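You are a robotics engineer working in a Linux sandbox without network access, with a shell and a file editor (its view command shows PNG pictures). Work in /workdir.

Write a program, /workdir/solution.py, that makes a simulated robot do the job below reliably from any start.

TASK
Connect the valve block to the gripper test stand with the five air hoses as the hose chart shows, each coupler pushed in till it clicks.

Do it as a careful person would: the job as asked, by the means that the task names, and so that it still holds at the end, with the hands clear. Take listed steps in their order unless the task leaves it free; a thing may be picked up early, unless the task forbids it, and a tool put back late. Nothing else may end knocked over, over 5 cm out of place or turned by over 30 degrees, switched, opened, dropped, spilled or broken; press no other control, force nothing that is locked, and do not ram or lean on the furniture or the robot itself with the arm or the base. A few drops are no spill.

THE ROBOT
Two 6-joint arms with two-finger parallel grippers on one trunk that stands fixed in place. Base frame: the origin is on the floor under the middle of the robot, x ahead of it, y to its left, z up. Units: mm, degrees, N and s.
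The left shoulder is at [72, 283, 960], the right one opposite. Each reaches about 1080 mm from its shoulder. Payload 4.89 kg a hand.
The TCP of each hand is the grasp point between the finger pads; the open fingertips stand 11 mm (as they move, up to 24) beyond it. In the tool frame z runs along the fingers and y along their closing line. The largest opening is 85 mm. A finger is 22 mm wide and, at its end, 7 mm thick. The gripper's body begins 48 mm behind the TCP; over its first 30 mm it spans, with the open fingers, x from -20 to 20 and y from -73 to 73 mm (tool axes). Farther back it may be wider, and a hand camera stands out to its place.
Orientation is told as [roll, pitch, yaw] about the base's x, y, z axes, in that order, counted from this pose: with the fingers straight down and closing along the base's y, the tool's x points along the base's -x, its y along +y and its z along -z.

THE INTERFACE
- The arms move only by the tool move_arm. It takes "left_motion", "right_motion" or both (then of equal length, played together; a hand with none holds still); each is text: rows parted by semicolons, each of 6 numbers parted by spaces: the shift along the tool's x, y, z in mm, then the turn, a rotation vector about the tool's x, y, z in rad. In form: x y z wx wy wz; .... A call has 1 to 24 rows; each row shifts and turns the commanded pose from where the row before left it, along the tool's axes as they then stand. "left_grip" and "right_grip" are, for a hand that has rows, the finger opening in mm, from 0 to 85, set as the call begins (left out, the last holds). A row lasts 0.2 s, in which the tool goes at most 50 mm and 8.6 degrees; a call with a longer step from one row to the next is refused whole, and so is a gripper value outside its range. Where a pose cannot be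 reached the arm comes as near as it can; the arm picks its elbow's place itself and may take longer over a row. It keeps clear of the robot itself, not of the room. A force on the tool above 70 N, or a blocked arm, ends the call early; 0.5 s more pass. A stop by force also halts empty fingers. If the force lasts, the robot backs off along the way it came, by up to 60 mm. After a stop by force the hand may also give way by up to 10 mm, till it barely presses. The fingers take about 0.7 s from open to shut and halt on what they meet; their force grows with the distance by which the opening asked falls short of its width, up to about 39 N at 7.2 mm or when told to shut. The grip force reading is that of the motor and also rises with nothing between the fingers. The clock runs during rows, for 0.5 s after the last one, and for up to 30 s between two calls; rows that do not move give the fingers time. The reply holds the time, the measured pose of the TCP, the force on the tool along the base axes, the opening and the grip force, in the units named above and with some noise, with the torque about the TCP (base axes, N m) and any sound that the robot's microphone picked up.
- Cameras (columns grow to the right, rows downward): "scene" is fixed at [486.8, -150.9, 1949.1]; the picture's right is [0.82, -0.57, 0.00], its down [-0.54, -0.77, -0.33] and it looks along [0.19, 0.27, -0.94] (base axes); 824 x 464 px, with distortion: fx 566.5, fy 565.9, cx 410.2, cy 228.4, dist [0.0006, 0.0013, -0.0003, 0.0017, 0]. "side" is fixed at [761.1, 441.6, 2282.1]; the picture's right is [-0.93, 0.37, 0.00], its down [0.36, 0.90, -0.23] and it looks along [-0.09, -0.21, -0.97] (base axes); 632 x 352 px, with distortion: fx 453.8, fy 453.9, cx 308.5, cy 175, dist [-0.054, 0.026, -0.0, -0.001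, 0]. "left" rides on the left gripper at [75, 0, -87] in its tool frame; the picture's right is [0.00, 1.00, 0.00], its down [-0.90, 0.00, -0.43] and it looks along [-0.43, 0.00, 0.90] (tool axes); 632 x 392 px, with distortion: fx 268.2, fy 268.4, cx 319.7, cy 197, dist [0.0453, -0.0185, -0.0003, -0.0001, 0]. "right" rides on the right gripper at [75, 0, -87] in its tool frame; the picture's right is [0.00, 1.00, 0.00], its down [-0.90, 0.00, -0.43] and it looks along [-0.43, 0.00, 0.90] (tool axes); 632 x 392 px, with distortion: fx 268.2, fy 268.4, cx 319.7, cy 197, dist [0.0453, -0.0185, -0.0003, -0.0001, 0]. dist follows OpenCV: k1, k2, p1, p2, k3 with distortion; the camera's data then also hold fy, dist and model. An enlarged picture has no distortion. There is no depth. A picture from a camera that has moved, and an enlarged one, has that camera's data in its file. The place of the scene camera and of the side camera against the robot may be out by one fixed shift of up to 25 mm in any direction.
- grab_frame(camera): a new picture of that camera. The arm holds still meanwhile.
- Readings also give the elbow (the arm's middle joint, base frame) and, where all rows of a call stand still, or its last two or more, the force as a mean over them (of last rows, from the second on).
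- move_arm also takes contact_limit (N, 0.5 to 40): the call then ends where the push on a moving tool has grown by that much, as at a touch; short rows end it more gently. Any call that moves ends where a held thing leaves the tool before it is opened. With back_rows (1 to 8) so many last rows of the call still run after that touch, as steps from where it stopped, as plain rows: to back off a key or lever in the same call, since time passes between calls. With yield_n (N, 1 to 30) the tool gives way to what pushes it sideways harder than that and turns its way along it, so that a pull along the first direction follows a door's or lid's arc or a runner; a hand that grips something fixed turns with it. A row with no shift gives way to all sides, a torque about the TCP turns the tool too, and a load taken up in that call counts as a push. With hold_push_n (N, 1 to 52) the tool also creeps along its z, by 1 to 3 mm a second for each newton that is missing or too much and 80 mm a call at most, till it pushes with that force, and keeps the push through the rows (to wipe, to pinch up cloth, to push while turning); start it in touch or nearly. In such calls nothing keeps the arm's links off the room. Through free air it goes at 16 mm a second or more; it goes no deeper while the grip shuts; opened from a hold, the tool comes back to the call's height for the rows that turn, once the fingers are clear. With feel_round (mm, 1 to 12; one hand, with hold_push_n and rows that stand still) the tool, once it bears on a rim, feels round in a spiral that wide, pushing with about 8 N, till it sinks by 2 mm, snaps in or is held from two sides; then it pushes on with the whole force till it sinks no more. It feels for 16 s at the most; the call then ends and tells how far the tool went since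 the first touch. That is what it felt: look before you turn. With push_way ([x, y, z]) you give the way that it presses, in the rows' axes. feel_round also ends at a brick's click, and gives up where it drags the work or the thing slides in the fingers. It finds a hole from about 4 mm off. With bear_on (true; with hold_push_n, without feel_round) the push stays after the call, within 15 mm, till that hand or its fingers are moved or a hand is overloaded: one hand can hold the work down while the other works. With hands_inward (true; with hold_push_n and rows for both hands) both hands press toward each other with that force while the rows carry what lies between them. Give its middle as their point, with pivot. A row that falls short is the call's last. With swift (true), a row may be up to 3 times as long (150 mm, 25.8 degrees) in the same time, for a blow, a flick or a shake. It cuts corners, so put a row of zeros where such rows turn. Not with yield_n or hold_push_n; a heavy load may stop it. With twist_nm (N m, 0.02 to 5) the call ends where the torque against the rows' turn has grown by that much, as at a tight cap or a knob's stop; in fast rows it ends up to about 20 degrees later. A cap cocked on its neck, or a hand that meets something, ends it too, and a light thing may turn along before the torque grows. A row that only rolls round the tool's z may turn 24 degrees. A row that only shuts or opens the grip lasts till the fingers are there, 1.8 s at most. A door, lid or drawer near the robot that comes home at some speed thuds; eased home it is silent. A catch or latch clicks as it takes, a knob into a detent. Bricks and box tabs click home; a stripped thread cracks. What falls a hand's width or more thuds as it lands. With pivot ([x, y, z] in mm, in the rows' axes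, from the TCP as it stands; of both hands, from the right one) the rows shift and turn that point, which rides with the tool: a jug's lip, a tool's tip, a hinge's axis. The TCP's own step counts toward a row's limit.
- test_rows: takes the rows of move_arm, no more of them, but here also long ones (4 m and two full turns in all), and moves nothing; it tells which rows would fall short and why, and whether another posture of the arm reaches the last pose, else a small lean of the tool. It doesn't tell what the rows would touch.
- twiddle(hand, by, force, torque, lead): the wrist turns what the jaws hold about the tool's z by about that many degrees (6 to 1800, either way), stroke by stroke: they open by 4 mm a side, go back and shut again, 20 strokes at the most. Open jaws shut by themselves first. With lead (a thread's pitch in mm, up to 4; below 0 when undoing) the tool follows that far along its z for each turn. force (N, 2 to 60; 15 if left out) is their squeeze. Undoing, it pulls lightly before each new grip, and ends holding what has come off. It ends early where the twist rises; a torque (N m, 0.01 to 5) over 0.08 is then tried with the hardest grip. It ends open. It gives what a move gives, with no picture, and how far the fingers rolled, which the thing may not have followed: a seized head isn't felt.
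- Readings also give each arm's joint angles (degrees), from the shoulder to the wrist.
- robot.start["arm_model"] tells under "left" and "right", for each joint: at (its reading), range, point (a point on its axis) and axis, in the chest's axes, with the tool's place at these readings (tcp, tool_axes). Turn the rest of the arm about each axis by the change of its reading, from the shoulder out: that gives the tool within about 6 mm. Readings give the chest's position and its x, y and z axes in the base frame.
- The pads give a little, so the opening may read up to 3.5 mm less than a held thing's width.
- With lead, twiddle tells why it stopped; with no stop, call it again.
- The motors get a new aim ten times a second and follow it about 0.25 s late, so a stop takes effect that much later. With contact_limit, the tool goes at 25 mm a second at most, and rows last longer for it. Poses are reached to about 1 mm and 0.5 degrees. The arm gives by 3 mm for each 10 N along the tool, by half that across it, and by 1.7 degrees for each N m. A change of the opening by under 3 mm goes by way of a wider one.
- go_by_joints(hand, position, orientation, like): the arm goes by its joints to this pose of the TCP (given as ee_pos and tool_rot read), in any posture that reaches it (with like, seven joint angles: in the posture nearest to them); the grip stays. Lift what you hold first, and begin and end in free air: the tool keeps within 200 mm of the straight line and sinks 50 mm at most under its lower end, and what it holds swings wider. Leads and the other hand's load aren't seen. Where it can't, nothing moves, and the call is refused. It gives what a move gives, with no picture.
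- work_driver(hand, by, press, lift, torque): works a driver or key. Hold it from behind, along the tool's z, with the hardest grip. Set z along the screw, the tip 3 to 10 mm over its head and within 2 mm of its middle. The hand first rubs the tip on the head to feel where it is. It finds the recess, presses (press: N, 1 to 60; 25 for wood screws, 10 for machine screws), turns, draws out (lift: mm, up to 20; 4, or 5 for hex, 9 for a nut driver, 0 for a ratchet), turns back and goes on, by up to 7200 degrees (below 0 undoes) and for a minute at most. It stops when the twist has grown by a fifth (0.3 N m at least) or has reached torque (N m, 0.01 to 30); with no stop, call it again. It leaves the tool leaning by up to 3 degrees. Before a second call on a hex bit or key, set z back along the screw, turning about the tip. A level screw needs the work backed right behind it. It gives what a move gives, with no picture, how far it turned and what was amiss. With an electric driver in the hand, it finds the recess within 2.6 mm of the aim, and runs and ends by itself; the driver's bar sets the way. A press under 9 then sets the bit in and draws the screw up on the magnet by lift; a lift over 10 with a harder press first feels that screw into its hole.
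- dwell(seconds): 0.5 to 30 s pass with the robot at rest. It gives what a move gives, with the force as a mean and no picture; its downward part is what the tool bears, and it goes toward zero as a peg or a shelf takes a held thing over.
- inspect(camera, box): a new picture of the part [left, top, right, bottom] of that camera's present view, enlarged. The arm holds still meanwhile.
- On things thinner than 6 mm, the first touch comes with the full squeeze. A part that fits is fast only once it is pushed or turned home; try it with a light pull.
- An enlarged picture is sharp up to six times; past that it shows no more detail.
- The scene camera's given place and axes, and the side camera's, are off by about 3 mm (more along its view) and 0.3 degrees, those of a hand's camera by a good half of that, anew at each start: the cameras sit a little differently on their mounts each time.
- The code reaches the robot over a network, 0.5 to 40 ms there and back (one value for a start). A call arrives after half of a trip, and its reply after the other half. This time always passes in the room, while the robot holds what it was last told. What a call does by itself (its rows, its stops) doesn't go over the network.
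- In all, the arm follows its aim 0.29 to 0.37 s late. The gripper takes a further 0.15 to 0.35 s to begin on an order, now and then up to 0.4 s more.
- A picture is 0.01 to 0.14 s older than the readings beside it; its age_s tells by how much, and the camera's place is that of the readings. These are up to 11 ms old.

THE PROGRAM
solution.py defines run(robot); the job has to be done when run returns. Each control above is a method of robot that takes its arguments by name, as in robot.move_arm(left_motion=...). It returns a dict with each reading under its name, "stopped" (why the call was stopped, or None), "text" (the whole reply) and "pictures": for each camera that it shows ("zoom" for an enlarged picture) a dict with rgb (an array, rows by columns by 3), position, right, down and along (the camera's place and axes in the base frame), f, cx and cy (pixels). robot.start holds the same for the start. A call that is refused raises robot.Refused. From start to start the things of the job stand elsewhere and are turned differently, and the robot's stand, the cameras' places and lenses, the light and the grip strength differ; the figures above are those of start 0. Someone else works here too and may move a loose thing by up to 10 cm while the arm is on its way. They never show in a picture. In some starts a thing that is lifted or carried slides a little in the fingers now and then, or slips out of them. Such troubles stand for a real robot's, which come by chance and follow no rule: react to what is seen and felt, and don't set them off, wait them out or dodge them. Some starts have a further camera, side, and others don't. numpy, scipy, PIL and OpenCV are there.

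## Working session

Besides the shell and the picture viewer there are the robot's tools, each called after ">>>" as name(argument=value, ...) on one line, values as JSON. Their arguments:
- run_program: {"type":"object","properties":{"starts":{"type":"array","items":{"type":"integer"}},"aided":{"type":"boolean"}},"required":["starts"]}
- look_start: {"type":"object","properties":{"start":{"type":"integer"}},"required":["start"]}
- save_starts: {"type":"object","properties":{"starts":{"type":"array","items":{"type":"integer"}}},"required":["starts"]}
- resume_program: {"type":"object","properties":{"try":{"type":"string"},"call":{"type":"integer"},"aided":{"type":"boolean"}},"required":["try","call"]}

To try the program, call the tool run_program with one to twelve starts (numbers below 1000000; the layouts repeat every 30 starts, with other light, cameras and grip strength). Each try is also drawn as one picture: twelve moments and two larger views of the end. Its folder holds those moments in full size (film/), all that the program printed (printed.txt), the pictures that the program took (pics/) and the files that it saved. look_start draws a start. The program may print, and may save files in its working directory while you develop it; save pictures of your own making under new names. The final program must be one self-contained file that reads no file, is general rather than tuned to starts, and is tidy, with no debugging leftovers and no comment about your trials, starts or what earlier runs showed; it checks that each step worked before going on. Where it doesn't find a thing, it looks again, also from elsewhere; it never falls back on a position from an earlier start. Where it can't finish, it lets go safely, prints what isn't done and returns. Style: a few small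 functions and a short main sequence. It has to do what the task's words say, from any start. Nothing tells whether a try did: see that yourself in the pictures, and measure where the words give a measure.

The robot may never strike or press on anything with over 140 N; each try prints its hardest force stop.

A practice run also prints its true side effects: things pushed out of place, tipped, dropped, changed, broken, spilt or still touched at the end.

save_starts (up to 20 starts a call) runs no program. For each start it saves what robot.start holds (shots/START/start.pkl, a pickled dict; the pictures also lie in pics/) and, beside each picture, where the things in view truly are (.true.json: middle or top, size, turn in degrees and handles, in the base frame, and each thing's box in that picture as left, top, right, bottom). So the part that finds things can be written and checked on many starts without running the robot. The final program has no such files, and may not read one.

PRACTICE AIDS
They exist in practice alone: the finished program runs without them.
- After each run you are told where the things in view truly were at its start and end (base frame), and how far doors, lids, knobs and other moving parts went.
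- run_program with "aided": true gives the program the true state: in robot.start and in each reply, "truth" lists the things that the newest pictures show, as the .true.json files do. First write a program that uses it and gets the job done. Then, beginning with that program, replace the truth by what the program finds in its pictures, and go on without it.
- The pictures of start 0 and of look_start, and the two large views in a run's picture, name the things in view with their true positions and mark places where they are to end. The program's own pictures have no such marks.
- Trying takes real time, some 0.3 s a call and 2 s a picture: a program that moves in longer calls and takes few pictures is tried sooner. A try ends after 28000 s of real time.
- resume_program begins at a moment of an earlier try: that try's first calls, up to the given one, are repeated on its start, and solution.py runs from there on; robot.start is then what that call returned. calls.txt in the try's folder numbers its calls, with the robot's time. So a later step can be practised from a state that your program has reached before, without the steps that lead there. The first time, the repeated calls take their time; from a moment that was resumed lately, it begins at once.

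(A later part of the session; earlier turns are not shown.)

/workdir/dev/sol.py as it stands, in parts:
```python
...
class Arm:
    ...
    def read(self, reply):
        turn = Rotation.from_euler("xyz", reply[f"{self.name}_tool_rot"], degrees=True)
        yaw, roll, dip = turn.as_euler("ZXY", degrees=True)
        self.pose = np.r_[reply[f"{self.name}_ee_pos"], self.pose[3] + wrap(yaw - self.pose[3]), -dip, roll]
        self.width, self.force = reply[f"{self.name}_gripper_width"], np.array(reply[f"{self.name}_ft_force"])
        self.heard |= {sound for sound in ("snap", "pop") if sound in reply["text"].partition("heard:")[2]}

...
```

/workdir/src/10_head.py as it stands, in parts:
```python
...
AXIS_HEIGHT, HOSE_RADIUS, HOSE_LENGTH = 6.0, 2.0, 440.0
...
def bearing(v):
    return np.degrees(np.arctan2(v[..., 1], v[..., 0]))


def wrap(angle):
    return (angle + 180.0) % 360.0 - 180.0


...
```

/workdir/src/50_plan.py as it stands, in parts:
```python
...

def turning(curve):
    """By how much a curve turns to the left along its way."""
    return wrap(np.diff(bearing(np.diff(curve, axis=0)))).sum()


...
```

View /workdir/v/x.png

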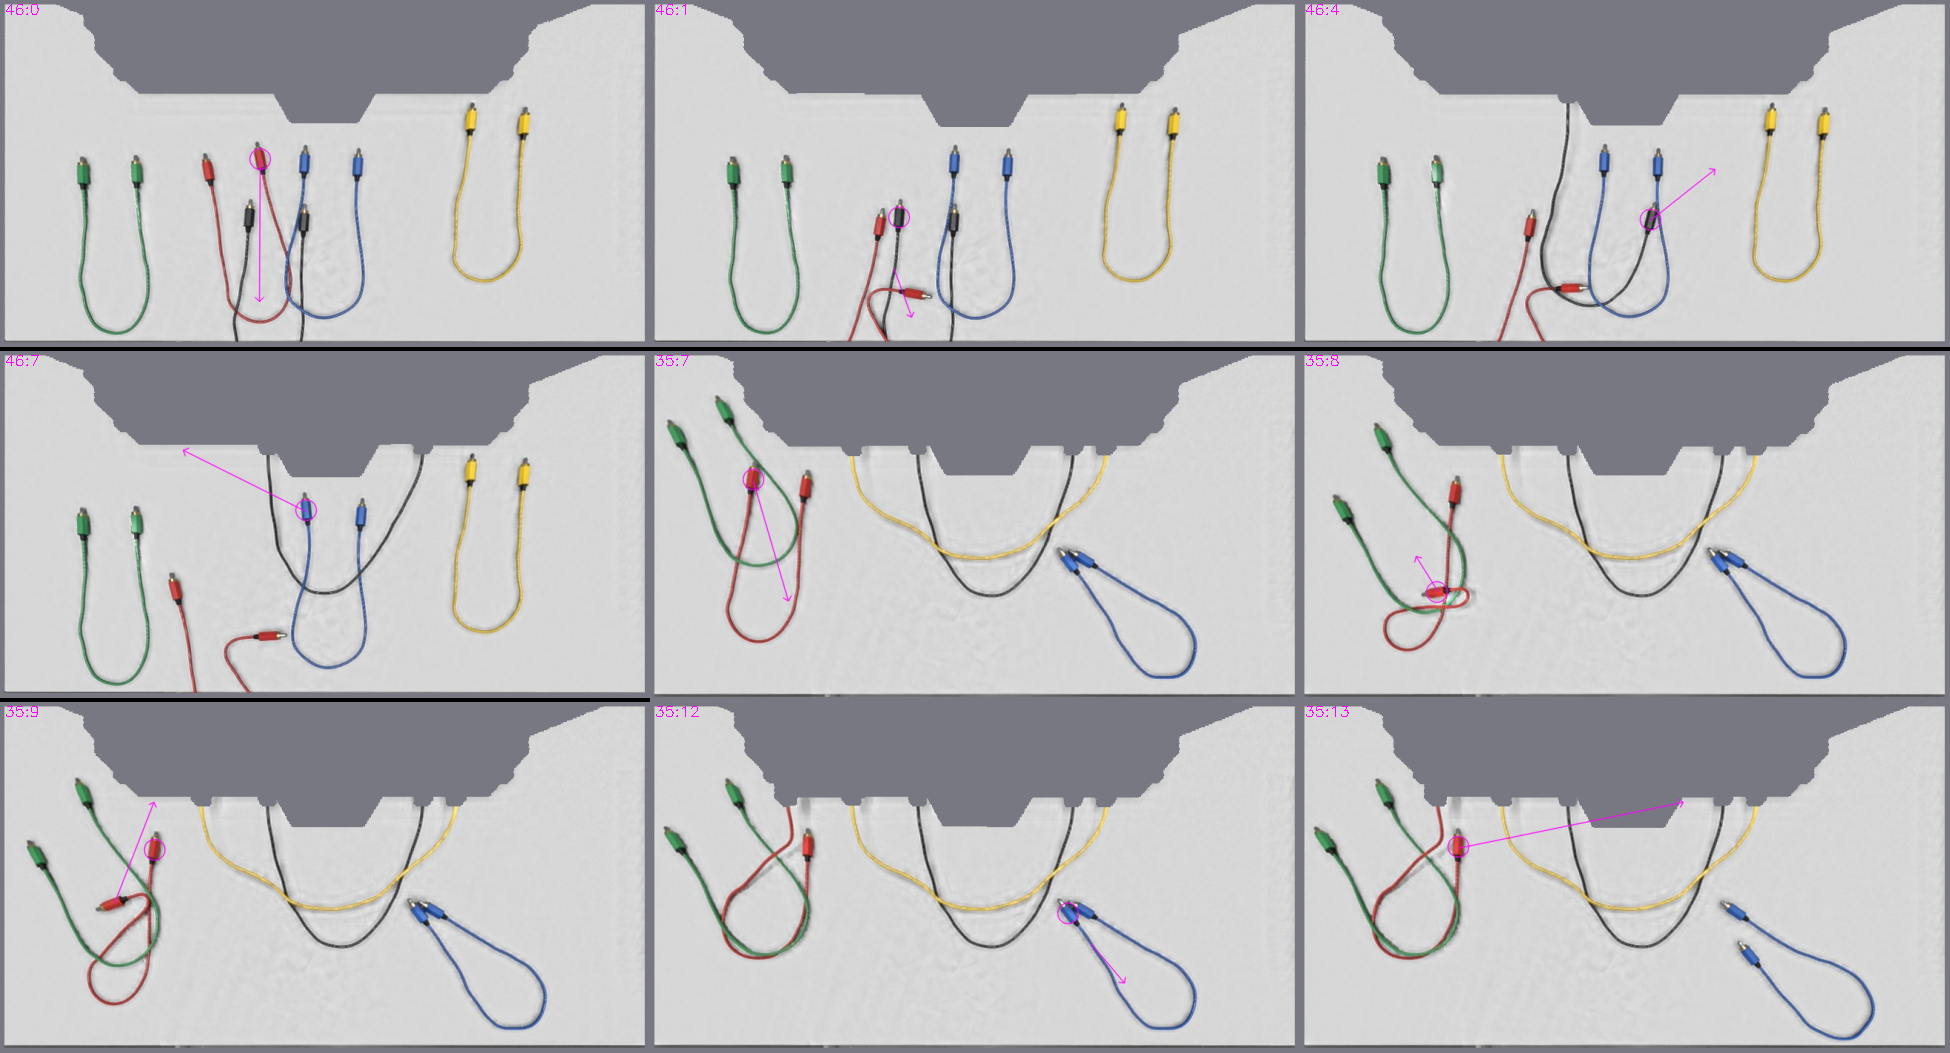

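```bash
cd /workdir; python3 - <<'EOF'
def sub(f,a,b,n=1):
    s=open(f).read(); assert s.count(a)==n,(f,a,s.count(a)); open(f,'w').write(s.replace(a,b))
H,P,W='src/10_head.py','src/50_plan.py','src/60_work.py'
sub(P,'''def turning(curve):
    """By how much a curve turns to the left along its way."""
    return wrap(np.diff(bearing(np.diff(curve, axis=0)))).sum()
''','''def turning(hose):
    """By how much a hose turns to the left along its way; zero if only a part of it is known."""
    steps = np.diff(hose, axis=0)
    return wrap(np.diff(bearing(steps))).sum() * (np.linalg.norm(steps, axis=1).sum() > 0.9 * HOSE_LENGTH)
''')
EOF
./mk.sh; time bash dev/all_sim.sh
```

```text
0 (100, 0)  B0s1s K0P1P R1s0P1P B0P1P Y0h'0h0s1h1h1h1P0P G1h1s0P1P ok 36
1 (100, 50)  B0s K0P1P R0P1P B1P0P Y0s1h1P0P G1s0s0P1P ok 13
2 (50, 50)  B0s K0P1P R0P1P B1P0P Y0s1P0P G1s0P1P ok 8
3 (100, 0)  B0s K0P1P R0P1P B1P'0P Y0s1s0P1P' G1s0P1P ok 9
4 (100, 0)  B0s' K0P1P R0P1P B1P'0P Y0s1s0P1P' G1s0P1P ok 10
5 (100, 0)  R0P1P B0s K0P1P B1P0P Y0s1P0P G1s0P1P ok 9
6 (50, 50)  B0s R0P1P K1P0P B0P1P Y0s1h1P0P G1s0P1P ok 16
7 (100, 100)  R0P1P B0s K0P1P B1P0P Y0s1P0P G1s0P1P ok 9
8 (100, 0)  B0s K0P1P R0P1P Y0s1s0P1P' B1P0P G1h1s0P1P ok 14
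9 (100, 0)  B0r1h' K0P1P R0P1P B1P0P Y0s'1s'0P1P G1s0h0P1P ok 16
10 (50, 0)  B0s K0P1P R0P1P Y0s1P0P B1P0P G1h1s0P1P ok 13
11 (100, 100)  B0s K0P1P R0P1P B1P0P Y0s1P0P G1s0P1P ok 8
12 (100, 0)  B0s K0P1P G1s R0P1P B1P0P Y0s1h G0P1P Y1P0P ok 13
13 (100, 50)  B1s K0P1P B0s R0P1P B0P1P Y0s'1s0P1P G1s0P1P ok 11
14 (100, 0)  R1s B1s' K0P1P B0s R0P1P B1P0P Y0s1P0P G1s0P1P ok 11
15 (100, 0)  K0P1P R1s0h0P1P B0s1P0P Y0h0s1h1h1P0P G1s0P1P ok 28
16 (50, 0)  R1s B0s K0P1P R0P1P B1P0P G1s0P1P Y0s1h1P0P ok 14
17 (0, 0)  B0s K1s0P1P R0P1P B1P0P Y0s1P0P G1s0P1P ok 10
18 (100, 100)  K0P1P R0P1P B0s1P0P G1s0P1P Y0s1h1P0P ok 11
19 (0, 100)  B0s K0P1P R0P1P B1P0P Y0s1s0P1P G1s0P1P ok 10
20 (100, 0)  B1s K1P0P B0s R0P1P B1P0P Y0s1h1P0P G1s0P1P ok 14
21 (50, 0)  B0s K0P1P R0P1P B1P0P Y0s1h1P0P G1s0P1P ok 12
22 (100, 0)  R0s K1r' B0P1P K0P1P R0P1P Y0s1h1P0P G1s0P1P ok 12
23 (100, 0)  K0P1P R0s B0P1P R0P1P Y0s'1s0P1P' G1s0P1P ok 9
24 (100, 0)  R0P1P B0s K0P1P B1P0P Y0s1P0P G1h1s0P1P ok 11
25 (100, 50)  B0s R0P1P B0P1P K0P1P Y0h0s1h1h1P0P G1s0s0r0P1P ok 25
26 (100, 0)  B1s K0s R0P1P K1h B0P1P K0P1r'1P Y0s'1s0P1P' G1s0P1P ok 12
27 (100, 0)  B1s' K0P1P R0P1P B0r1P0P Y1P0P G1s0P1P ok 8
28 (100, 100)  B0s K0P1P B1s R0P1P Y0s1P0P B0r0P1P G1s0P1P ok 9
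29 (0, 100)  R0s K1r B0P1P K0P1P R0P1P Y0s1P0P G1s0P1P ok 9
real	3m26.490s
user	5m58.508s
sys	0m30.826s
```

>>> run_program(starts=[150,158,159,160,164,165,170,172,174,175,176,179])

```text
start 150: the program ran to its end; ended at 863 s after 383 calls; force stops 0; side effects: none; picture: runs/022_start150/film.png
truly, at the start (base frame, mm): green air hose middle [738.0, 338.0, 863.0]; green coupler middle [830.0, 435.0, 866.0], turned -59.0 degrees; green coupler middle [867.0, 373.0, 866.0], turned -59.0 degrees; red air hose middle [678.0, 174.0, 863.0]; red coupler middle [794.0, 240.0, 866.0], turned -74.0 degrees; red coupler middle [810.0, 171.0, 866.0], turned -83.0 degrees; black air hose middle [667.0, 88.0, 864.0]; black coupler middle [799.0, 99.0, 866.0], turned -99.0 degrees; black coupler middle [786.0, 28.0, 866.0], turned -103.0 degrees; blue air hose middle [549.0, -38.0, 862.0]; blue coupler middle [672.0, 13.0, 866.0], turned -83.0 degrees; blue coupler middle [681.0, -58.0, 866.0], turned -83.0 degrees; yellow air hose middle [761.0, -315.0, 863.0]; yellow coupler middle [865.0, -231.0, 866.0], turned -67.0 degrees; yellow coupler middle [893.0, -298.0, 866.0], turned -67.0 degrees
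truly, at the end (base frame, mm): green air hose middle [730.0, 16.0, 892.0]; green coupler middle [832.0, 170.0, 910.0], turned -90.0 degrees; green coupler middle [832.0, -140.0, 910.0], turned -90.0 degrees; red air hose middle [736.0, 130.0, 885.0]; red coupler middle [832.0, 290.0, 909.0], turned -90.0 degrees; red coupler middle [832.0, -20.0, 910.0], turned -90.0 degrees; black air hose middle [714.0, 48.0, 882.0]; black coupler middle [832.0, 130.0, 910.0], turned -90.0 degrees; black coupler middle [832.0, -60.0, 910.0], turned -90.0 degrees; blue air hose middle [716.0, 134.0, 884.0]; blue coupler middle [832.0, 250.0, 910.0], turned -90.0 degrees; blue coupler middle [832.0, 20.0, 910.0], turned -90.0 degrees; yellow air hose middle [730.0, 53.0, 890.0]; yellow coupler middle [832.0, 210.0, 910.0], turned -90.0 degrees; yellow coupler middle [831.0, -100.0, 909.0], turned -90.0 degrees
All five hoses are connected as the chart shows.

start 158: the program ran to its end; ended at 742 s after 351 calls; force stops 0; side effects: none; picture: runs/022_start158/film.png
truly, at the start (base frame, mm): green air hose middle [711.0, 308.0, 863.0]; green coupler middle [809.0, 398.0, 866.0], turned -63.0 degrees; green coupler middle [841.0, 334.0, 866.0], turned -63.0 degrees; red air hose middle [671.0, 315.0, 865.0]; red coupler middle [800.0, 281.0, 866.0], turned -117.0 degrees; red coupler middle [764.0, 217.0, 866.0], turned -122.0 degrees; black air hose middle [670.0, 67.0, 863.0]; black coupler middle [799.0, 101.0, 866.0], turned -91.0 degrees; black coupler middle [798.0, 29.0, 866.0], turned -91.0 degrees; blue air hose middle [563.0, -108.0, 863.0]; blue coupler middle [665.0, -23.0, 866.0], turned -66.0 degrees; blue coupler middle [696.0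, -89.0, 866.0], turned -66.0 degrees; yellow air hose middle [698.0, -117.0, 863.0]; yellow coupler middle [825.0, -157.0, 866.0], turned -122.0 degrees; yellow coupler middle [786.0, -218.0, 866.0], turned -122.0 degrees
truly, at the end (base frame, mm): green air hose middle [730.0, 16.0, 890.0]; green coupler middle [832.0, 170.0, 910.0], turned -90.0 degrees; green coupler middle [832.0, -140.0, 910.0], turned -90.0 degrees; red air hose middle [732.0, 134.0, 886.0]; red coupler middle [832.0, 290.0, 910.0], turned -90.0 degrees; red coupler middle [832.0, -20.0, 910.0], turned -90.0 degrees; black air hose middle [714.0, 43.0, 881.0]; black coupler middle [832.0, 130.0, 910.0], turned -90.0 degrees; black coupler middle [832.0, -60.0, 910.0], turned -90.0 degrees; blue air hose middle [716.0, 131.0, 887.0]; blue coupler middle [832.0, 250.0, 910.0], turned -90.0 degrees; blue coupler middle [832.0, 20.0, 910.0], turned -91.0 degrees; yellow air hose middle [731.0, 54.0, 888.0]; yellow coupler middle [832.0, 210.0, 910.0], turned -90.0 degrees; yellow coupler middle [832.0, -100.0, 910.0], turned -90.0 degrees
All five hoses are connected as the chart shows.

start 159: the program ran to its end; ended at 826 s after 362 calls; force stops 0; side effects: none; picture: runs/022_start159/film.png
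truly, at the start (base frame, mm): green air hose middle [709.0, 412.0, 863.0]; green coupler middle [836.0, 451.0, 866.0], turned -88.0 degrees; green coupler middle [838.0, 379.0, 866.0], turned -88.0 degrees; red air hose middle [623.0, 225.0, 863.0]; red coupler middle [742.0, 284.0, 866.0], turned -79.0 degrees; red coupler middle [756.0, 213.0, 866.0], turned -79.0 degrees; black air hose middle [675.0, 17.0, 863.0]; black coupler middle [800.0, 67.0, 866.0], turned -90.0 degrees; black coupler middle [800.0, -5.0, 866.0], turned -90.0 degrees; blue air hose middle [527.0, 0.0, 862.0]; blue coupler middle [640.0, 72.0, 866.0], turned -73.0 degrees; blue coupler middle [660.0, 3.0, 866.0], turned -73.0 degrees; yellow air hose middle [666.0, -273.0, 863.0]; yellow coupler middle [747.0, -168.0, 866.0], turned -53.0 degrees; yellow coupler middle [790.0, -225.0, 866.0], turned -53.0 degrees; beige lamp supply middle [740.0, -480.0, 1015.0], turned -90.0 degrees
truly, at the end (base frame, mm): green air hose middle [730.0, 15.0, 891.0]; green coupler middle [832.0, 170.0, 910.0], turned -90.0 degrees; green coupler middle [832.0, -140.0, 910.0], turned -90.0 degrees; red air hose middle [732.0, 135.0, 886.0]; red coupler middle [832.0, 290.0, 910.0], turned -89.0 degrees; red coupler middle [832.0, -20.0, 910.0], turned -90.0 degrees; black air hose middle [713.0, 34.0, 881.0]; black coupler middle [832.0, 130.0, 910.0], turned -90.0 degrees; black coupler middle [832.0, -60.0, 910.0], turned -91.0 degrees; blue air hose middle [720.0, 128.0, 884.0]; blue coupler middle [832.0, 250.0, 910.0], turned -90.0 degrees; blue coupler middle [831.0, 20.0, 911.0], turned 85.0 degrees; yellow air hose middle [730.0, 54.0, 890.0]; yellow coupler middle [832.0, 210.0, 910.0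], turned -90.0 degrees; yellow coupler middle [832.0, -100.0, 910.0], turned -90.0 degrees
All five hoses are connected as the chart shows.

start 160: the program ran to its end; ended at 671 s after 314 calls; force stops 0; side effects: none; picture: runs/022_start160/film.png
truly, at the start (base frame, mm): green air hose middle [710.0, 429.0, 863.0]; green coupler middle [843.0, 418.0, 866.0], turned -110.0 degrees; green coupler middle [818.0, 351.0, 866.0], turned -110.0 degrees; red air hose middle [592.0, 211.0, 864.0]; red coupler middle [699.0, 291.0, 866.0], turned -69.0 degrees; red coupler middle [725.0, 224.0, 866.0], turned -69.0 degrees; black air hose middle [601.0, 132.0, 863.0]; black coupler middle [729.0, 93.0, 866.0], turned -123.0 degrees; black coupler middle [689.0, 33.0, 866.0], turned -123.0 degrees; blue air hose middle [556.0, -131.0, 863.0]; blue coupler middle [655.0, -42.0, 866.0], turned -64.0 degrees; blue coupler middle [687.0, -107.0, 866.0], turned -64.0 degrees; yellow air hose middle [642.0, -138.0, 867.0]; yellow coupler middle [771.0, -170.0, 866.0], turned -121.0 degrees; yellow coupler middle [733.0, -232.0, 866.0], turned -121.0 degrees
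truly, at the end (base frame, mm): green air hose middle [680.0, 16.0, 891.0]; green coupler middle [782.0, 170.0, 910.0], turned -90.0 degrees; green coupler middle [782.0, -140.0, 910.0], turned -90.0 degrees; red air hose middle [682.0, 135.0, 887.0]; red coupler middle [782.0, 290.0, 910.0], turned -90.0 degrees; red coupler middle [782.0, -20.0, 910.0], turned -90.0 degrees; black air hose middle [663.0, 36.0, 881.0]; black coupler middle [782.0, 130.0, 910.0], turned -90.0 degrees; black coupler middle [782.0, -60.0, 910.0], turned -90.0 degrees; blue air hose middle [666.0, 133.0, 885.0]; blue coupler middle [782.0, 250.0, 910.0], turned -90.0 degrees; blue coupler middle [782.0, 20.0, 910.0], turned -90.0 degrees; yellow air hose middle [680.0, 53.0, 890.0]; yellow coupler middle [782.0, 210.0, 910.0], turned -90.0 degrees; yellow coupler middle [782.0, -100.0, 910.0], turned -90.0 degrees; beige lamp supply middle [690.0, -480.0, 1015.0], turned -90.0 degrees
All five hoses are connected as the chart shows.

start 164: the program ran to its end; ended at 751 s after 348 calls; force stops 0; side effects: none; picture: runs/022_start164/film.png
truly, at the start (base frame, mm): green air hose middle [744.0, 387.0, 863.0]; green coupler middle [864.0, 444.0, 866.0], turned -80.0 degrees; green coupler middle [876.0, 373.0, 866.0], turned -80.0 degrees; red air hose middle [642.0, 176.0, 864.0]; red coupler middle [765.0, 223.0, 866.0], turned -84.0 degrees; red coupler middle [773.0, 152.0, 866.0], turned -84.0 degrees; black air hose middle [597.0, 131.0, 863.0]; black coupler middle [725.0, 98.0, 866.0], turned -120.0 degrees; black coupler middle [690.0, 35.0, 866.0], turned -119.0 degrees; blue air hose middle [675.0, -57.0, 863.0]; blue coupler middle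 [789.0, 12.0, 866.0], turned -74.0 degrees; blue coupler middle [808.0, -57.0, 866.0], turned -74.0 degrees; yellow air hose middle [562.0, -180.0, 863.0]; yellow coupler middle [693.0, -201.0, 866.0], turned -115.0 degrees; yellow coupler middle [663.0, -267.0, 866.0], turned -115.0 degrees
truly, at the end (base frame, mm): green air hose middle [730.0, 15.0, 891.0]; green coupler middle [832.0, 170.0, 909.0], turned -90.0 degrees; green coupler middle [832.0, -140.0, 910.0], turned -90.0 degrees; red air hose middle [731.0, 135.0, 888.0]; red coupler middle [832.0, 290.0, 910.0], turned -90.0 degrees; red coupler middle [832.0, -20.0, 910.0], turned -90.0 degrees; black air hose middle [719.0, 62.0, 882.0]; black coupler middle [832.0, 130.0, 910.0], turned -90.0 degrees; black coupler middle [832.0, -60.0, 910.0], turned -91.0 degrees; blue air hose middle [720.0, 114.0, 884.0]; blue coupler middle [832.0, 250.0, 910.0], turned -89.0 degrees; blue coupler middle [832.0, 20.0, 910.0], turned -90.0 degrees; yellow air hose middle [730.0, 54.0, 889.0]; yellow coupler middle [832.0, 210.0, 910.0], turned -89.0 degrees; yellow coupler middle [831.0, -100.0, 909.0], turned -90.0 degrees
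All five hoses are connected as the chart shows.

start 165: the program ran to its end; ended at 867 s after 387 calls; force stops 0; side effects: none; picture: runs/022_start165/film.png
truly, at the start (base frame, mm): green air hose middle [757.0, 370.0, 863.0]; green coupler middle [852.0, 461.0, 866.0], turned -63.0 degrees; green coupler middle [885.0, 397.0, 866.0], turned -63.0 degrees; red air hose middle [662.0, 343.0, 863.0]; red coupler middle [794.0, 359.0, 866.0], turned -99.0 degrees; red coupler middle [783.0, 288.0, 866.0], turned -99.0 degrees; black air hose middle [600.0, 48.0, 863.0]; black coupler middle [704.0, 131.0, 866.0], turned -67.0 degrees; black coupler middle [732.0, 65.0, 866.0], turned -67.0 degrees; blue air hose middle [601.0, -172.0, 863.0]; blue coupler middle [682.0, -67.0, 866.0], turned -53.0 degrees; blue coupler middle [725.0, -124.0, 866.0], turned -53.0 degrees; yellow air hose middle [756.0, -257.0, 863.0]; yellow coupler middle [889.0, -245.0, 866.0], turned -100.0 degrees; yellow coupler middle [876.0, -315.0, 866.0], turned -100.0 degrees
truly, at the end (base frame, mm): green air hose middle [755.0, 22.0, 909.0]; green coupler middle [832.0, 170.0, 911.0], turned -89.0 degrees; green coupler middle [831.0, -139.0, 911.0], turned -104.0 degrees; red air hose middle [754.0, 107.0, 896.0]; red coupler middle [832.0, 290.0, 910.0], turned -89.0 degrees; red coupler middle [832.0, -20.0, 910.0], turned -90.0 degrees; black air hose middle [713.0, 38.0, 881.0]; black coupler middle [832.0, 130.0, 910.0], turned -90.0 degrees; black coupler middle [832.0, -60.0, 910.0], turned -90.0 degrees; blue air hose middle [751.0, 86.0, 898.0]; blue coupler middle [832.0, 250.0, 910.0], turned -90.0 degrees; blue coupler middle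 [832.0, 20.0, 910.0], turned -90.0 degrees; yellow air hose middle [731.0, 54.0, 888.0]; yellow coupler middle [832.0, 210.0, 910.0], turned -90.0 degrees; yellow coupler middle [832.0, -100.0, 910.0], turned -90.0 degrees
All five hoses are connected as the chart shows.

start 170: the program ran to its end; ended at 754 s after 342 calls; force stops 0; side effects: none; picture: runs/022_start170/film.png
truly, at the start (base frame, mm): green air hose middle [700.0, 313.0, 864.0]; green coupler middle [791.0, 409.0, 866.0], turned -58.0 degrees; green coupler middle [828.0, 348.0, 866.0], turned -63.0 degrees; red air hose middle [663.0, 226.0, 863.0]; red coupler middle [793.0, 261.0, 866.0], turned -91.0 degrees; red coupler middle [789.0, 192.0, 866.0], turned -87.0 degrees; black air hose middle [594.0, 148.0, 864.0]; black coupler middle [707.0, 220.0, 866.0], turned -75.0 degrees; black coupler middle [727.0, 149.0, 866.0], turned -74.0 degrees; blue air hose middle [640.0, -28.0, 863.0]; blue coupler middle [772.0, -12.0, 866.0], turned -99.0 degrees; blue coupler middle [761.0, -83.0, 866.0], turned -99.0 degrees; yellow air hose middle [606.0, -257.0, 863.0]; yellow coupler middle [724.0, -195.0, 866.0], turned -78.0 degrees; yellow coupler middle [739.0, -266.0, 866.0], turned -78.0 degrees
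truly, at the end (base frame, mm): green air hose middle [730.0, 17.0, 891.0]; green coupler middle [832.0, 170.0, 910.0], turned -90.0 degrees; green coupler middle [832.0, -140.0, 910.0], turned -90.0 degrees; red air hose middle [733.0, 140.0, 884.0]; red coupler middle [831.0, 290.0, 909.0], turned -89.0 degrees; red coupler middle [832.0, -20.0, 910.0], turned -91.0 degrees; black air hose middle [720.0, 62.0, 882.0]; black coupler middle [832.0, 130.0, 910.0], turned -90.0 degrees; black coupler middle [832.0, -60.0, 910.0], turned -90.0 degrees; blue air hose middle [727.0, 112.0, 886.0]; blue coupler middle [831.0, 250.0, 911.0], turned -89.0 degrees; blue coupler middle [832.0, 20.0, 910.0], turned -90.0 degrees; yellow air hose middle [730.0, 55.0, 890.0]; yellow coupler middle [832.0, 210.0, 910.0], turned -90.0 degrees; yellow coupler middle [832.0, -100.0, 910.0], turned -90.0 degrees
All five hoses are connected as the chart shows.

start 172: the program ran to its end; ended at 856 s after 392 calls; force stops 0; side effects: none; picture: runs/022_start172/film.png
truly, at the start (base frame, mm): green air hose middle [667.0, 349.0, 864.0]; green coupler middle [772.0, 426.0, 866.0], turned -70.0 degrees; green coupler middle [802.0, 360.0, 866.0], turned -69.0 degrees; red air hose middle [613.0, 272.0, 863.0]; red coupler middle [743.0, 254.0, 866.0], turned -109.0 degrees; red coupler middle [718.0, 188.0, 866.0], turned -117.0 degrees; black air hose middle [601.0, 75.0, 863.0]; black coupler middle [733.0, 88.0, 866.0], turned -100.0 degrees; black coupler middle [721.0, 19.0, 866.0], turned -98.0 degrees; blue air hose middle [669.0, -40.0, 863.0]; blue coupler middle [789.0, 18.0, 866.0], turned -76.0 degrees; blue coupler middle [801.0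, -52.0, 866.0], turned -80.0 degrees; yellow air hose middle [597.0, -269.0, 863.0]; yellow coupler middle [707.0, -194.0, 866.0], turned -71.0 degrees; yellow coupler middle [730.0, -262.0, 866.0], turned -71.0 degrees
truly, at the end (base frame, mm): green air hose middle [749.0, 23.0, 908.0]; green coupler middle [832.0, 170.0, 910.0], turned -90.0 degrees; green coupler middle [832.0, -140.0, 910.0], turned -92.0 degrees; red air hose middle [753.0, 108.0, 898.0]; red coupler middle [832.0, 290.0, 910.0], turned -89.0 degrees; red coupler middle [832.0, -20.0, 910.0], turned -90.0 degrees; black air hose middle [712.0, 36.0, 882.0]; black coupler middle [832.0, 130.0, 910.0], turned -90.0 degrees; black coupler middle [832.0, -60.0, 910.0], turned -91.0 degrees; blue air hose middle [750.0, 87.0, 898.0]; blue coupler middle [832.0, 250.0, 910.0], turned -90.0 degrees; blue coupler middle [832.0, 20.0, 910.0], turned -90.0 degrees; yellow air hose middle [742.0, 36.0, 892.0]; yellow coupler middle [832.0, 210.0, 910.0], turned -90.0 degrees; yellow coupler middle [832.0, -100.0, 910.0], turned -90.0 degrees
All five hoses are connected as the chart shows.

start 174: the program ran to its end; ended at 738 s after 358 calls; force stops 0; side effects: none; picture: runs/022_start174/film.png
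truly, at the start (base frame, mm): green air hose middle [763.0, 402.0, 863.0]; green coupler middle [891.0, 440.0, 866.0], turned -89.0 degrees; green coupler middle [892.0, 368.0, 866.0], turned -89.0 degrees; red air hose middle [591.0, 187.0, 863.0]; red coupler middle [706.0, 254.0, 866.0], turned -75.0 degrees; red coupler middle [725.0, 185.0, 866.0], turned -75.0 degrees; black air hose middle [625.0, 89.0, 863.0]; black coupler middle [748.0, 141.0, 866.0], turned -83.0 degrees; black coupler middle [757.0, 69.0, 866.0], turned -83.0 degrees; blue air hose middle [620.0, -121.0, 863.0]; blue coupler middle [743.0, -52.0, 866.0], turned -74.0 degrees; blue coupler middle [744.0, -123.0, 866.0], turned -74.0 degrees; yellow air hose middle [569.0, -227.0, 863.0]; yellow coupler middle [675.0, -170.0, 866.0], turned -84.0 degrees; yellow coupler middle [714.0, -236.0, 866.0], turned -85.0 degrees; beige lamp supply middle [740.0, -480.0, 1015.0], turned -90.0 degrees
truly, at the end (base frame, mm): green air hose middle [730.0, 15.0, 892.0]; green coupler middle [832.0, 170.0, 910.0], turned -90.0 degrees; green coupler middle [832.0, -140.0, 910.0], turned -90.0 degrees; red air hose middle [732.0, 135.0, 887.0]; red coupler middle [832.0, 290.0, 910.0], turned -90.0 degrees; red coupler middle [832.0, -20.0, 910.0], turned -91.0 degrees; black air hose middle [713.0, 42.0, 882.0]; black coupler middle [832.0, 130.0, 910.0], turned -90.0 degrees; black coupler middle [832.0, -60.0, 910.0], turned -90.0 degrees; blue air hose middle [716.0, 134.0, 884.0]; blue coupler middle [832.0, 250.0, 910.0], turned -90.0 degrees; blue coupler middle [832.0, 20.0, 910.0], turned -90.0 degrees; yellow air hose middle [730.0, 53.0, 891.0]; yellow coupler middle [832.0, 210.0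, 910.0], turned -90.0 degrees; yellow coupler middle [832.0, -100.0, 910.0], turned -90.0 degrees
All five hoses are connected as the chart shows.

start 175: the program ran to its end; ended at 759 s after 359 calls; force stops 0; side effects: none; picture: runs/022_start175/film.png
truly, at the start (base frame, mm): green air hose middle [726.0, 485.0, 863.0]; green coupler middle [859.0, 499.0, 866.0], turned -100.0 degrees; green coupler middle [847.0, 428.0, 866.0], turned -100.0 degrees; red air hose middle [655.0, 282.0, 863.0]; red coupler middle [786.0, 341.0, 866.0], turned -79.0 degrees; red coupler middle [771.0, 278.0, 866.0], turned -70.0 degrees; black air hose middle [686.0, 186.0, 864.0]; black coupler middle [811.0, 151.0, 866.0], turned -119.0 degrees; black coupler middle [789.0, 105.0, 866.0], turned -115.0 degrees; blue air hose middle [560.0, 73.0, 863.0]; blue coupler middle [683.0, 123.0, 866.0], turned -84.0 degrees; blue coupler middle [691.0, 52.0, 866.0], turned -84.0 degrees; yellow air hose middle [722.0, -274.0, 863.0]; yellow coupler middle [829.0, -195.0, 866.0], turned -70.0 degrees; yellow coupler middle [854.0, -263.0, 866.0], turned -70.0 degrees
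truly, at the end (base frame, mm): green air hose middle [730.0, 65.0, 890.0]; green coupler middle [832.0, 220.0, 910.0], turned -90.0 degrees; green coupler middle [831.0, -90.0, 909.0], turned -90.0 degrees; red air hose middle [733.0, 184.0, 884.0]; red coupler middle [832.0, 340.0, 910.0], turned -90.0 degrees; red coupler middle [832.0, 30.0, 910.0], turned -90.0 degrees; black air hose middle [712.0, 90.0, 881.0]; black coupler middle [832.0, 180.0, 910.0], turned -89.0 degrees; black coupler middle [831.0, -9.0, 910.0], turned -93.0 degrees; blue air hose middle [716.0, 184.0, 884.0]; blue coupler middle [832.0, 300.0, 910.0], turned -90.0 degrees; blue coupler middle [832.0, 70.0, 910.0], turned -90.0 degrees; yellow air hose middle [730.0, 103.0, 891.0]; yellow coupler middle [832.0, 260.0, 910.0], turned -89.0 degrees; yellow coupler middle [832.0, -50.0, 910.0], turned -90.0 degrees
All five hoses are connected as the chart shows.

start 176: the program ran to its end; ended at 1083 s after 457 calls; force stops 0; side effects: none; picture: runs/022_start176/film.png
truly, at the start (base frame, mm): green air hose middle [602.0, 347.0, 863.0]; green coupler middle [730.0, 387.0, 866.0], turned -88.0 degrees; green coupler middle [732.0, 315.0, 866.0], turned -88.0 degrees; red air hose middle [617.0, 157.0, 863.0]; red coupler middle [735.0, 218.0, 866.0], turned -79.0 degrees; red coupler middle [750.0, 148.0, 866.0], turned -79.0 degrees; black air hose middle [541.0, 135.0, 863.0]; black coupler middle [672.0, 162.0, 866.0], turned -95.0 degrees; black coupler middle [666.0, 88.0, 866.0], turned -94.0 degrees; blue air hose middle [617.0, 59.0, 864.0]; blue coupler middle [745.0, 87.0, 866.0], turned -93.0 degrees; blue coupler middle [741.0, 15.0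, 866.0], turned -93.0 degrees; yellow air hose middle [672.0, -163.0, 863.0]; yellow coupler middle [803.0, -137.0, 866.0], turned -95.0 degrees; yellow coupler middle [797.0, -209.0, 866.0], turned -95.0 degrees
truly, at the end (base frame, mm): green air hose middle [731.0, 15.0, 888.0]; green coupler middle [832.0, 170.0, 910.0], turned -90.0 degrees; green coupler middle [832.0, -140.0, 910.0], turned -90.0 degrees; red air hose middle [756.0, 127.0, 895.0]; red coupler middle [832.0, 290.0, 910.0], turned -89.0 degrees; red coupler middle [831.0, -20.0, 911.0], turned -89.0 degrees; black air hose middle [714.0, 32.0, 880.0]; black coupler middle [832.0, 130.0, 910.0], turned -90.0 degrees; black coupler middle [832.0, -60.0, 910.0], turned -90.0 degrees; blue air hose middle [720.0, 127.0, 882.0]; blue coupler middle [832.0, 250.0, 910.0], turned -90.0 degrees; blue coupler middle [832.0, 20.0, 910.0], turned -91.0 degrees; yellow air hose middle [739.0, 42.0, 888.0]; yellow coupler middle [832.0, 210.0, 910.0], turned -90.0 degrees; yellow coupler middle [832.0, -100.0, 910.0], turned -90.0 degrees
All five hoses are connected as the chart shows.

start 179: the program ran to its end; ended at 845 s after 402 calls; force stops 0; side effects: none; picture: runs/022_start179/film.png
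truly, at the start (base frame, mm): green air hose middle [544.0, 526.0, 863.0]; green coupler middle [676.0, 538.0, 866.0], turned -100.0 degrees; green coupler middle [663.0, 467.0, 866.0], turned -100.0 degrees; red air hose middle [531.0, 297.0, 863.0]; red coupler middle [648.0, 359.0, 866.0], turned -78.0 degrees; red coupler middle [664.0, 289.0, 866.0], turned -78.0 degrees; black air hose middle [473.0, 174.0, 863.0]; black coupler middle [598.0, 218.0, 866.0], turned -86.0 degrees; black coupler middle [603.0, 146.0, 866.0], turned -86.0 degrees; blue air hose middle [578.0, 94.0, 863.0]; blue coupler middle [703.0, 145.0, 866.0], turned -87.0 degrees; blue coupler middle [707.0, 73.0, 866.0], turned -87.0 degrees; yellow air hose middle [526.0, -154.0, 863.0]; yellow coupler middle [632.0, -74.0, 866.0], turned -69.0 degrees; yellow coupler middle [659.0, -141.0, 866.0], turned -69.0 degrees
truly, at the end (base frame, mm): green air hose middle [631.0, 116.0, 889.0]; green coupler middle [732.0, 270.0, 910.0], turned -90.0 degrees; green coupler middle [732.0, -40.0, 910.0], turned -90.0 degrees; red air hose middle [632.0, 234.0, 884.0]; red coupler middle [732.0, 390.0, 910.0], turned -89.0 degrees; red coupler middle [731.0, 80.0, 909.0], turned -93.0 degrees; black air hose middle [633.0, 183.0, 882.0]; black coupler middle [732.0, 230.0, 910.0], turned -90.0 degrees; black coupler middle [731.0, 41.0, 910.0], turned -94.0 degrees; blue air hose middle [621.0, 221.0, 881.0]; blue coupler middle [732.0, 350.0, 910.0], turned -90.0 degrees; blue coupler middle [732.0, 120.0, 910.0], turned -90.0 degrees; yellow air hose middle [631.0, 154.0, 888.0]; yellow coupler middle [732.0, 310.0, 910.0], turned -90.0 degrees; yellow coupler middle [732.0, 0.0, 910.0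], turned -90.0 degrees; beige lamp supply middle [640.0, -380.0, 1015.0], turned -90.0 degrees
All five hoses are connected as the chart shows.
```

```bash
cd /workdir; cp -r src /tmp/src_022; python3 dev/sm.py 022 | cut -c1-300
```

```text
022_start150  B0s1s' K0P1P R1s1r0P1P B1P0P Y0h0s'1h1Po0P G1h!1h1s0P1Pf | {'it does not lie as expected': 1} | seated 10 0.8 OK
022_start158  B0r K0P1P R0P1P Y0s B1s Y1P'0P B0P1h1P G1h1s0P1P | {} | seated 10 0.75 OK
022_start159  B1s0s K0P B1r K1P R0P1P B1r1h Y0s'1h B1Po0P Y0h'1P0P G1s0P1P | {} | seated 10 0.75 OK
022_start160  B0s K0P1P R0P1P Y0s1P0P B1P0P G1h1s0P1P | {} | seated 10 0.73 OK
022_start164  R1s B1s K0P1r1P B0s R0s B1P0Po R0P1Po Y0s1Po0P G1h1s0P1P | {} | seated 10 0.74 OK
022_start165  K0P1P Y0h'0h'0s1s1P'0P R1s0r(slip)!0P!0h0P1P B0s1P0P G1s0P1Po | {'it slipped out of the fingers': 1, 'it does not lie as expected': 1} | seated 10 0.79 OK
022_start170  B1s K1P0r0P B0s0r R0P1P B1P0Po Y0s1h1P0P G1h1r0P1P | {} | seated 10 0.78 OK
022_start172  B1s'!1r'(slip)!1h K1r'0P1P B0s0r(slip)! R0P1P B0h0P1r1P Y0s1h1P0P G1s0P1P | {'the fingers met something': 1, 'it slipped out of the fingers': 2} | seated 10 0.79 OK
022_start174  B0s K0P1P R0P1Pf B1P0P Y0s1h1r1P'0P G1h1s0Pf1P | {} | seated 10 0.79 OK
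022_start175  B0s K0P1P R0P1Po B0P1rc1r(slip)!1h1P Y0h0s1h1P0r0P G1s0P1Po | {'it slipped out of the fingers': 1} | seated 10 0.72 OK
022_start176  R1s K1r0P R1s!1r K1P B1s R0s B0P1r1P R1r Y0s' R1r Y1s1P'0P G1s R0P1r1r1r1Poo G0P1P | {'it does not lie as expected': 1} | seated 10 0.76 OK
022_start179  K1r0P1P R0s B1h1r R0P1P B0P1r!_1h1r!1r1r!1h1P Y0s1P0P G1s0P1P | {'the fingers shut to 10.1 mm': 1, 'it slipped out of the fingers': 1, 'it does not lie as expected': 1} | seated 10 0.8 OK
```

```bash
cd /workdir; python3 dev/replay.py 4 490 022_start176:0,1,3,5,7,8,11,13,19,20,21,23 022_start179:3,4,5,8,9,10,12,13,14,15,16,17
```

```text
['76:0', '76:1', '76:3', '76:5', '76:7', '76:8', '76:11', '76:13', '76:19', '76:20', '76:21', '76:23', '79:3', '79:4', '79:5', '79:8', '79:9', '79:10', '79:12', '79:13', '79:14', '79:15', '79:16', '79:17']
```

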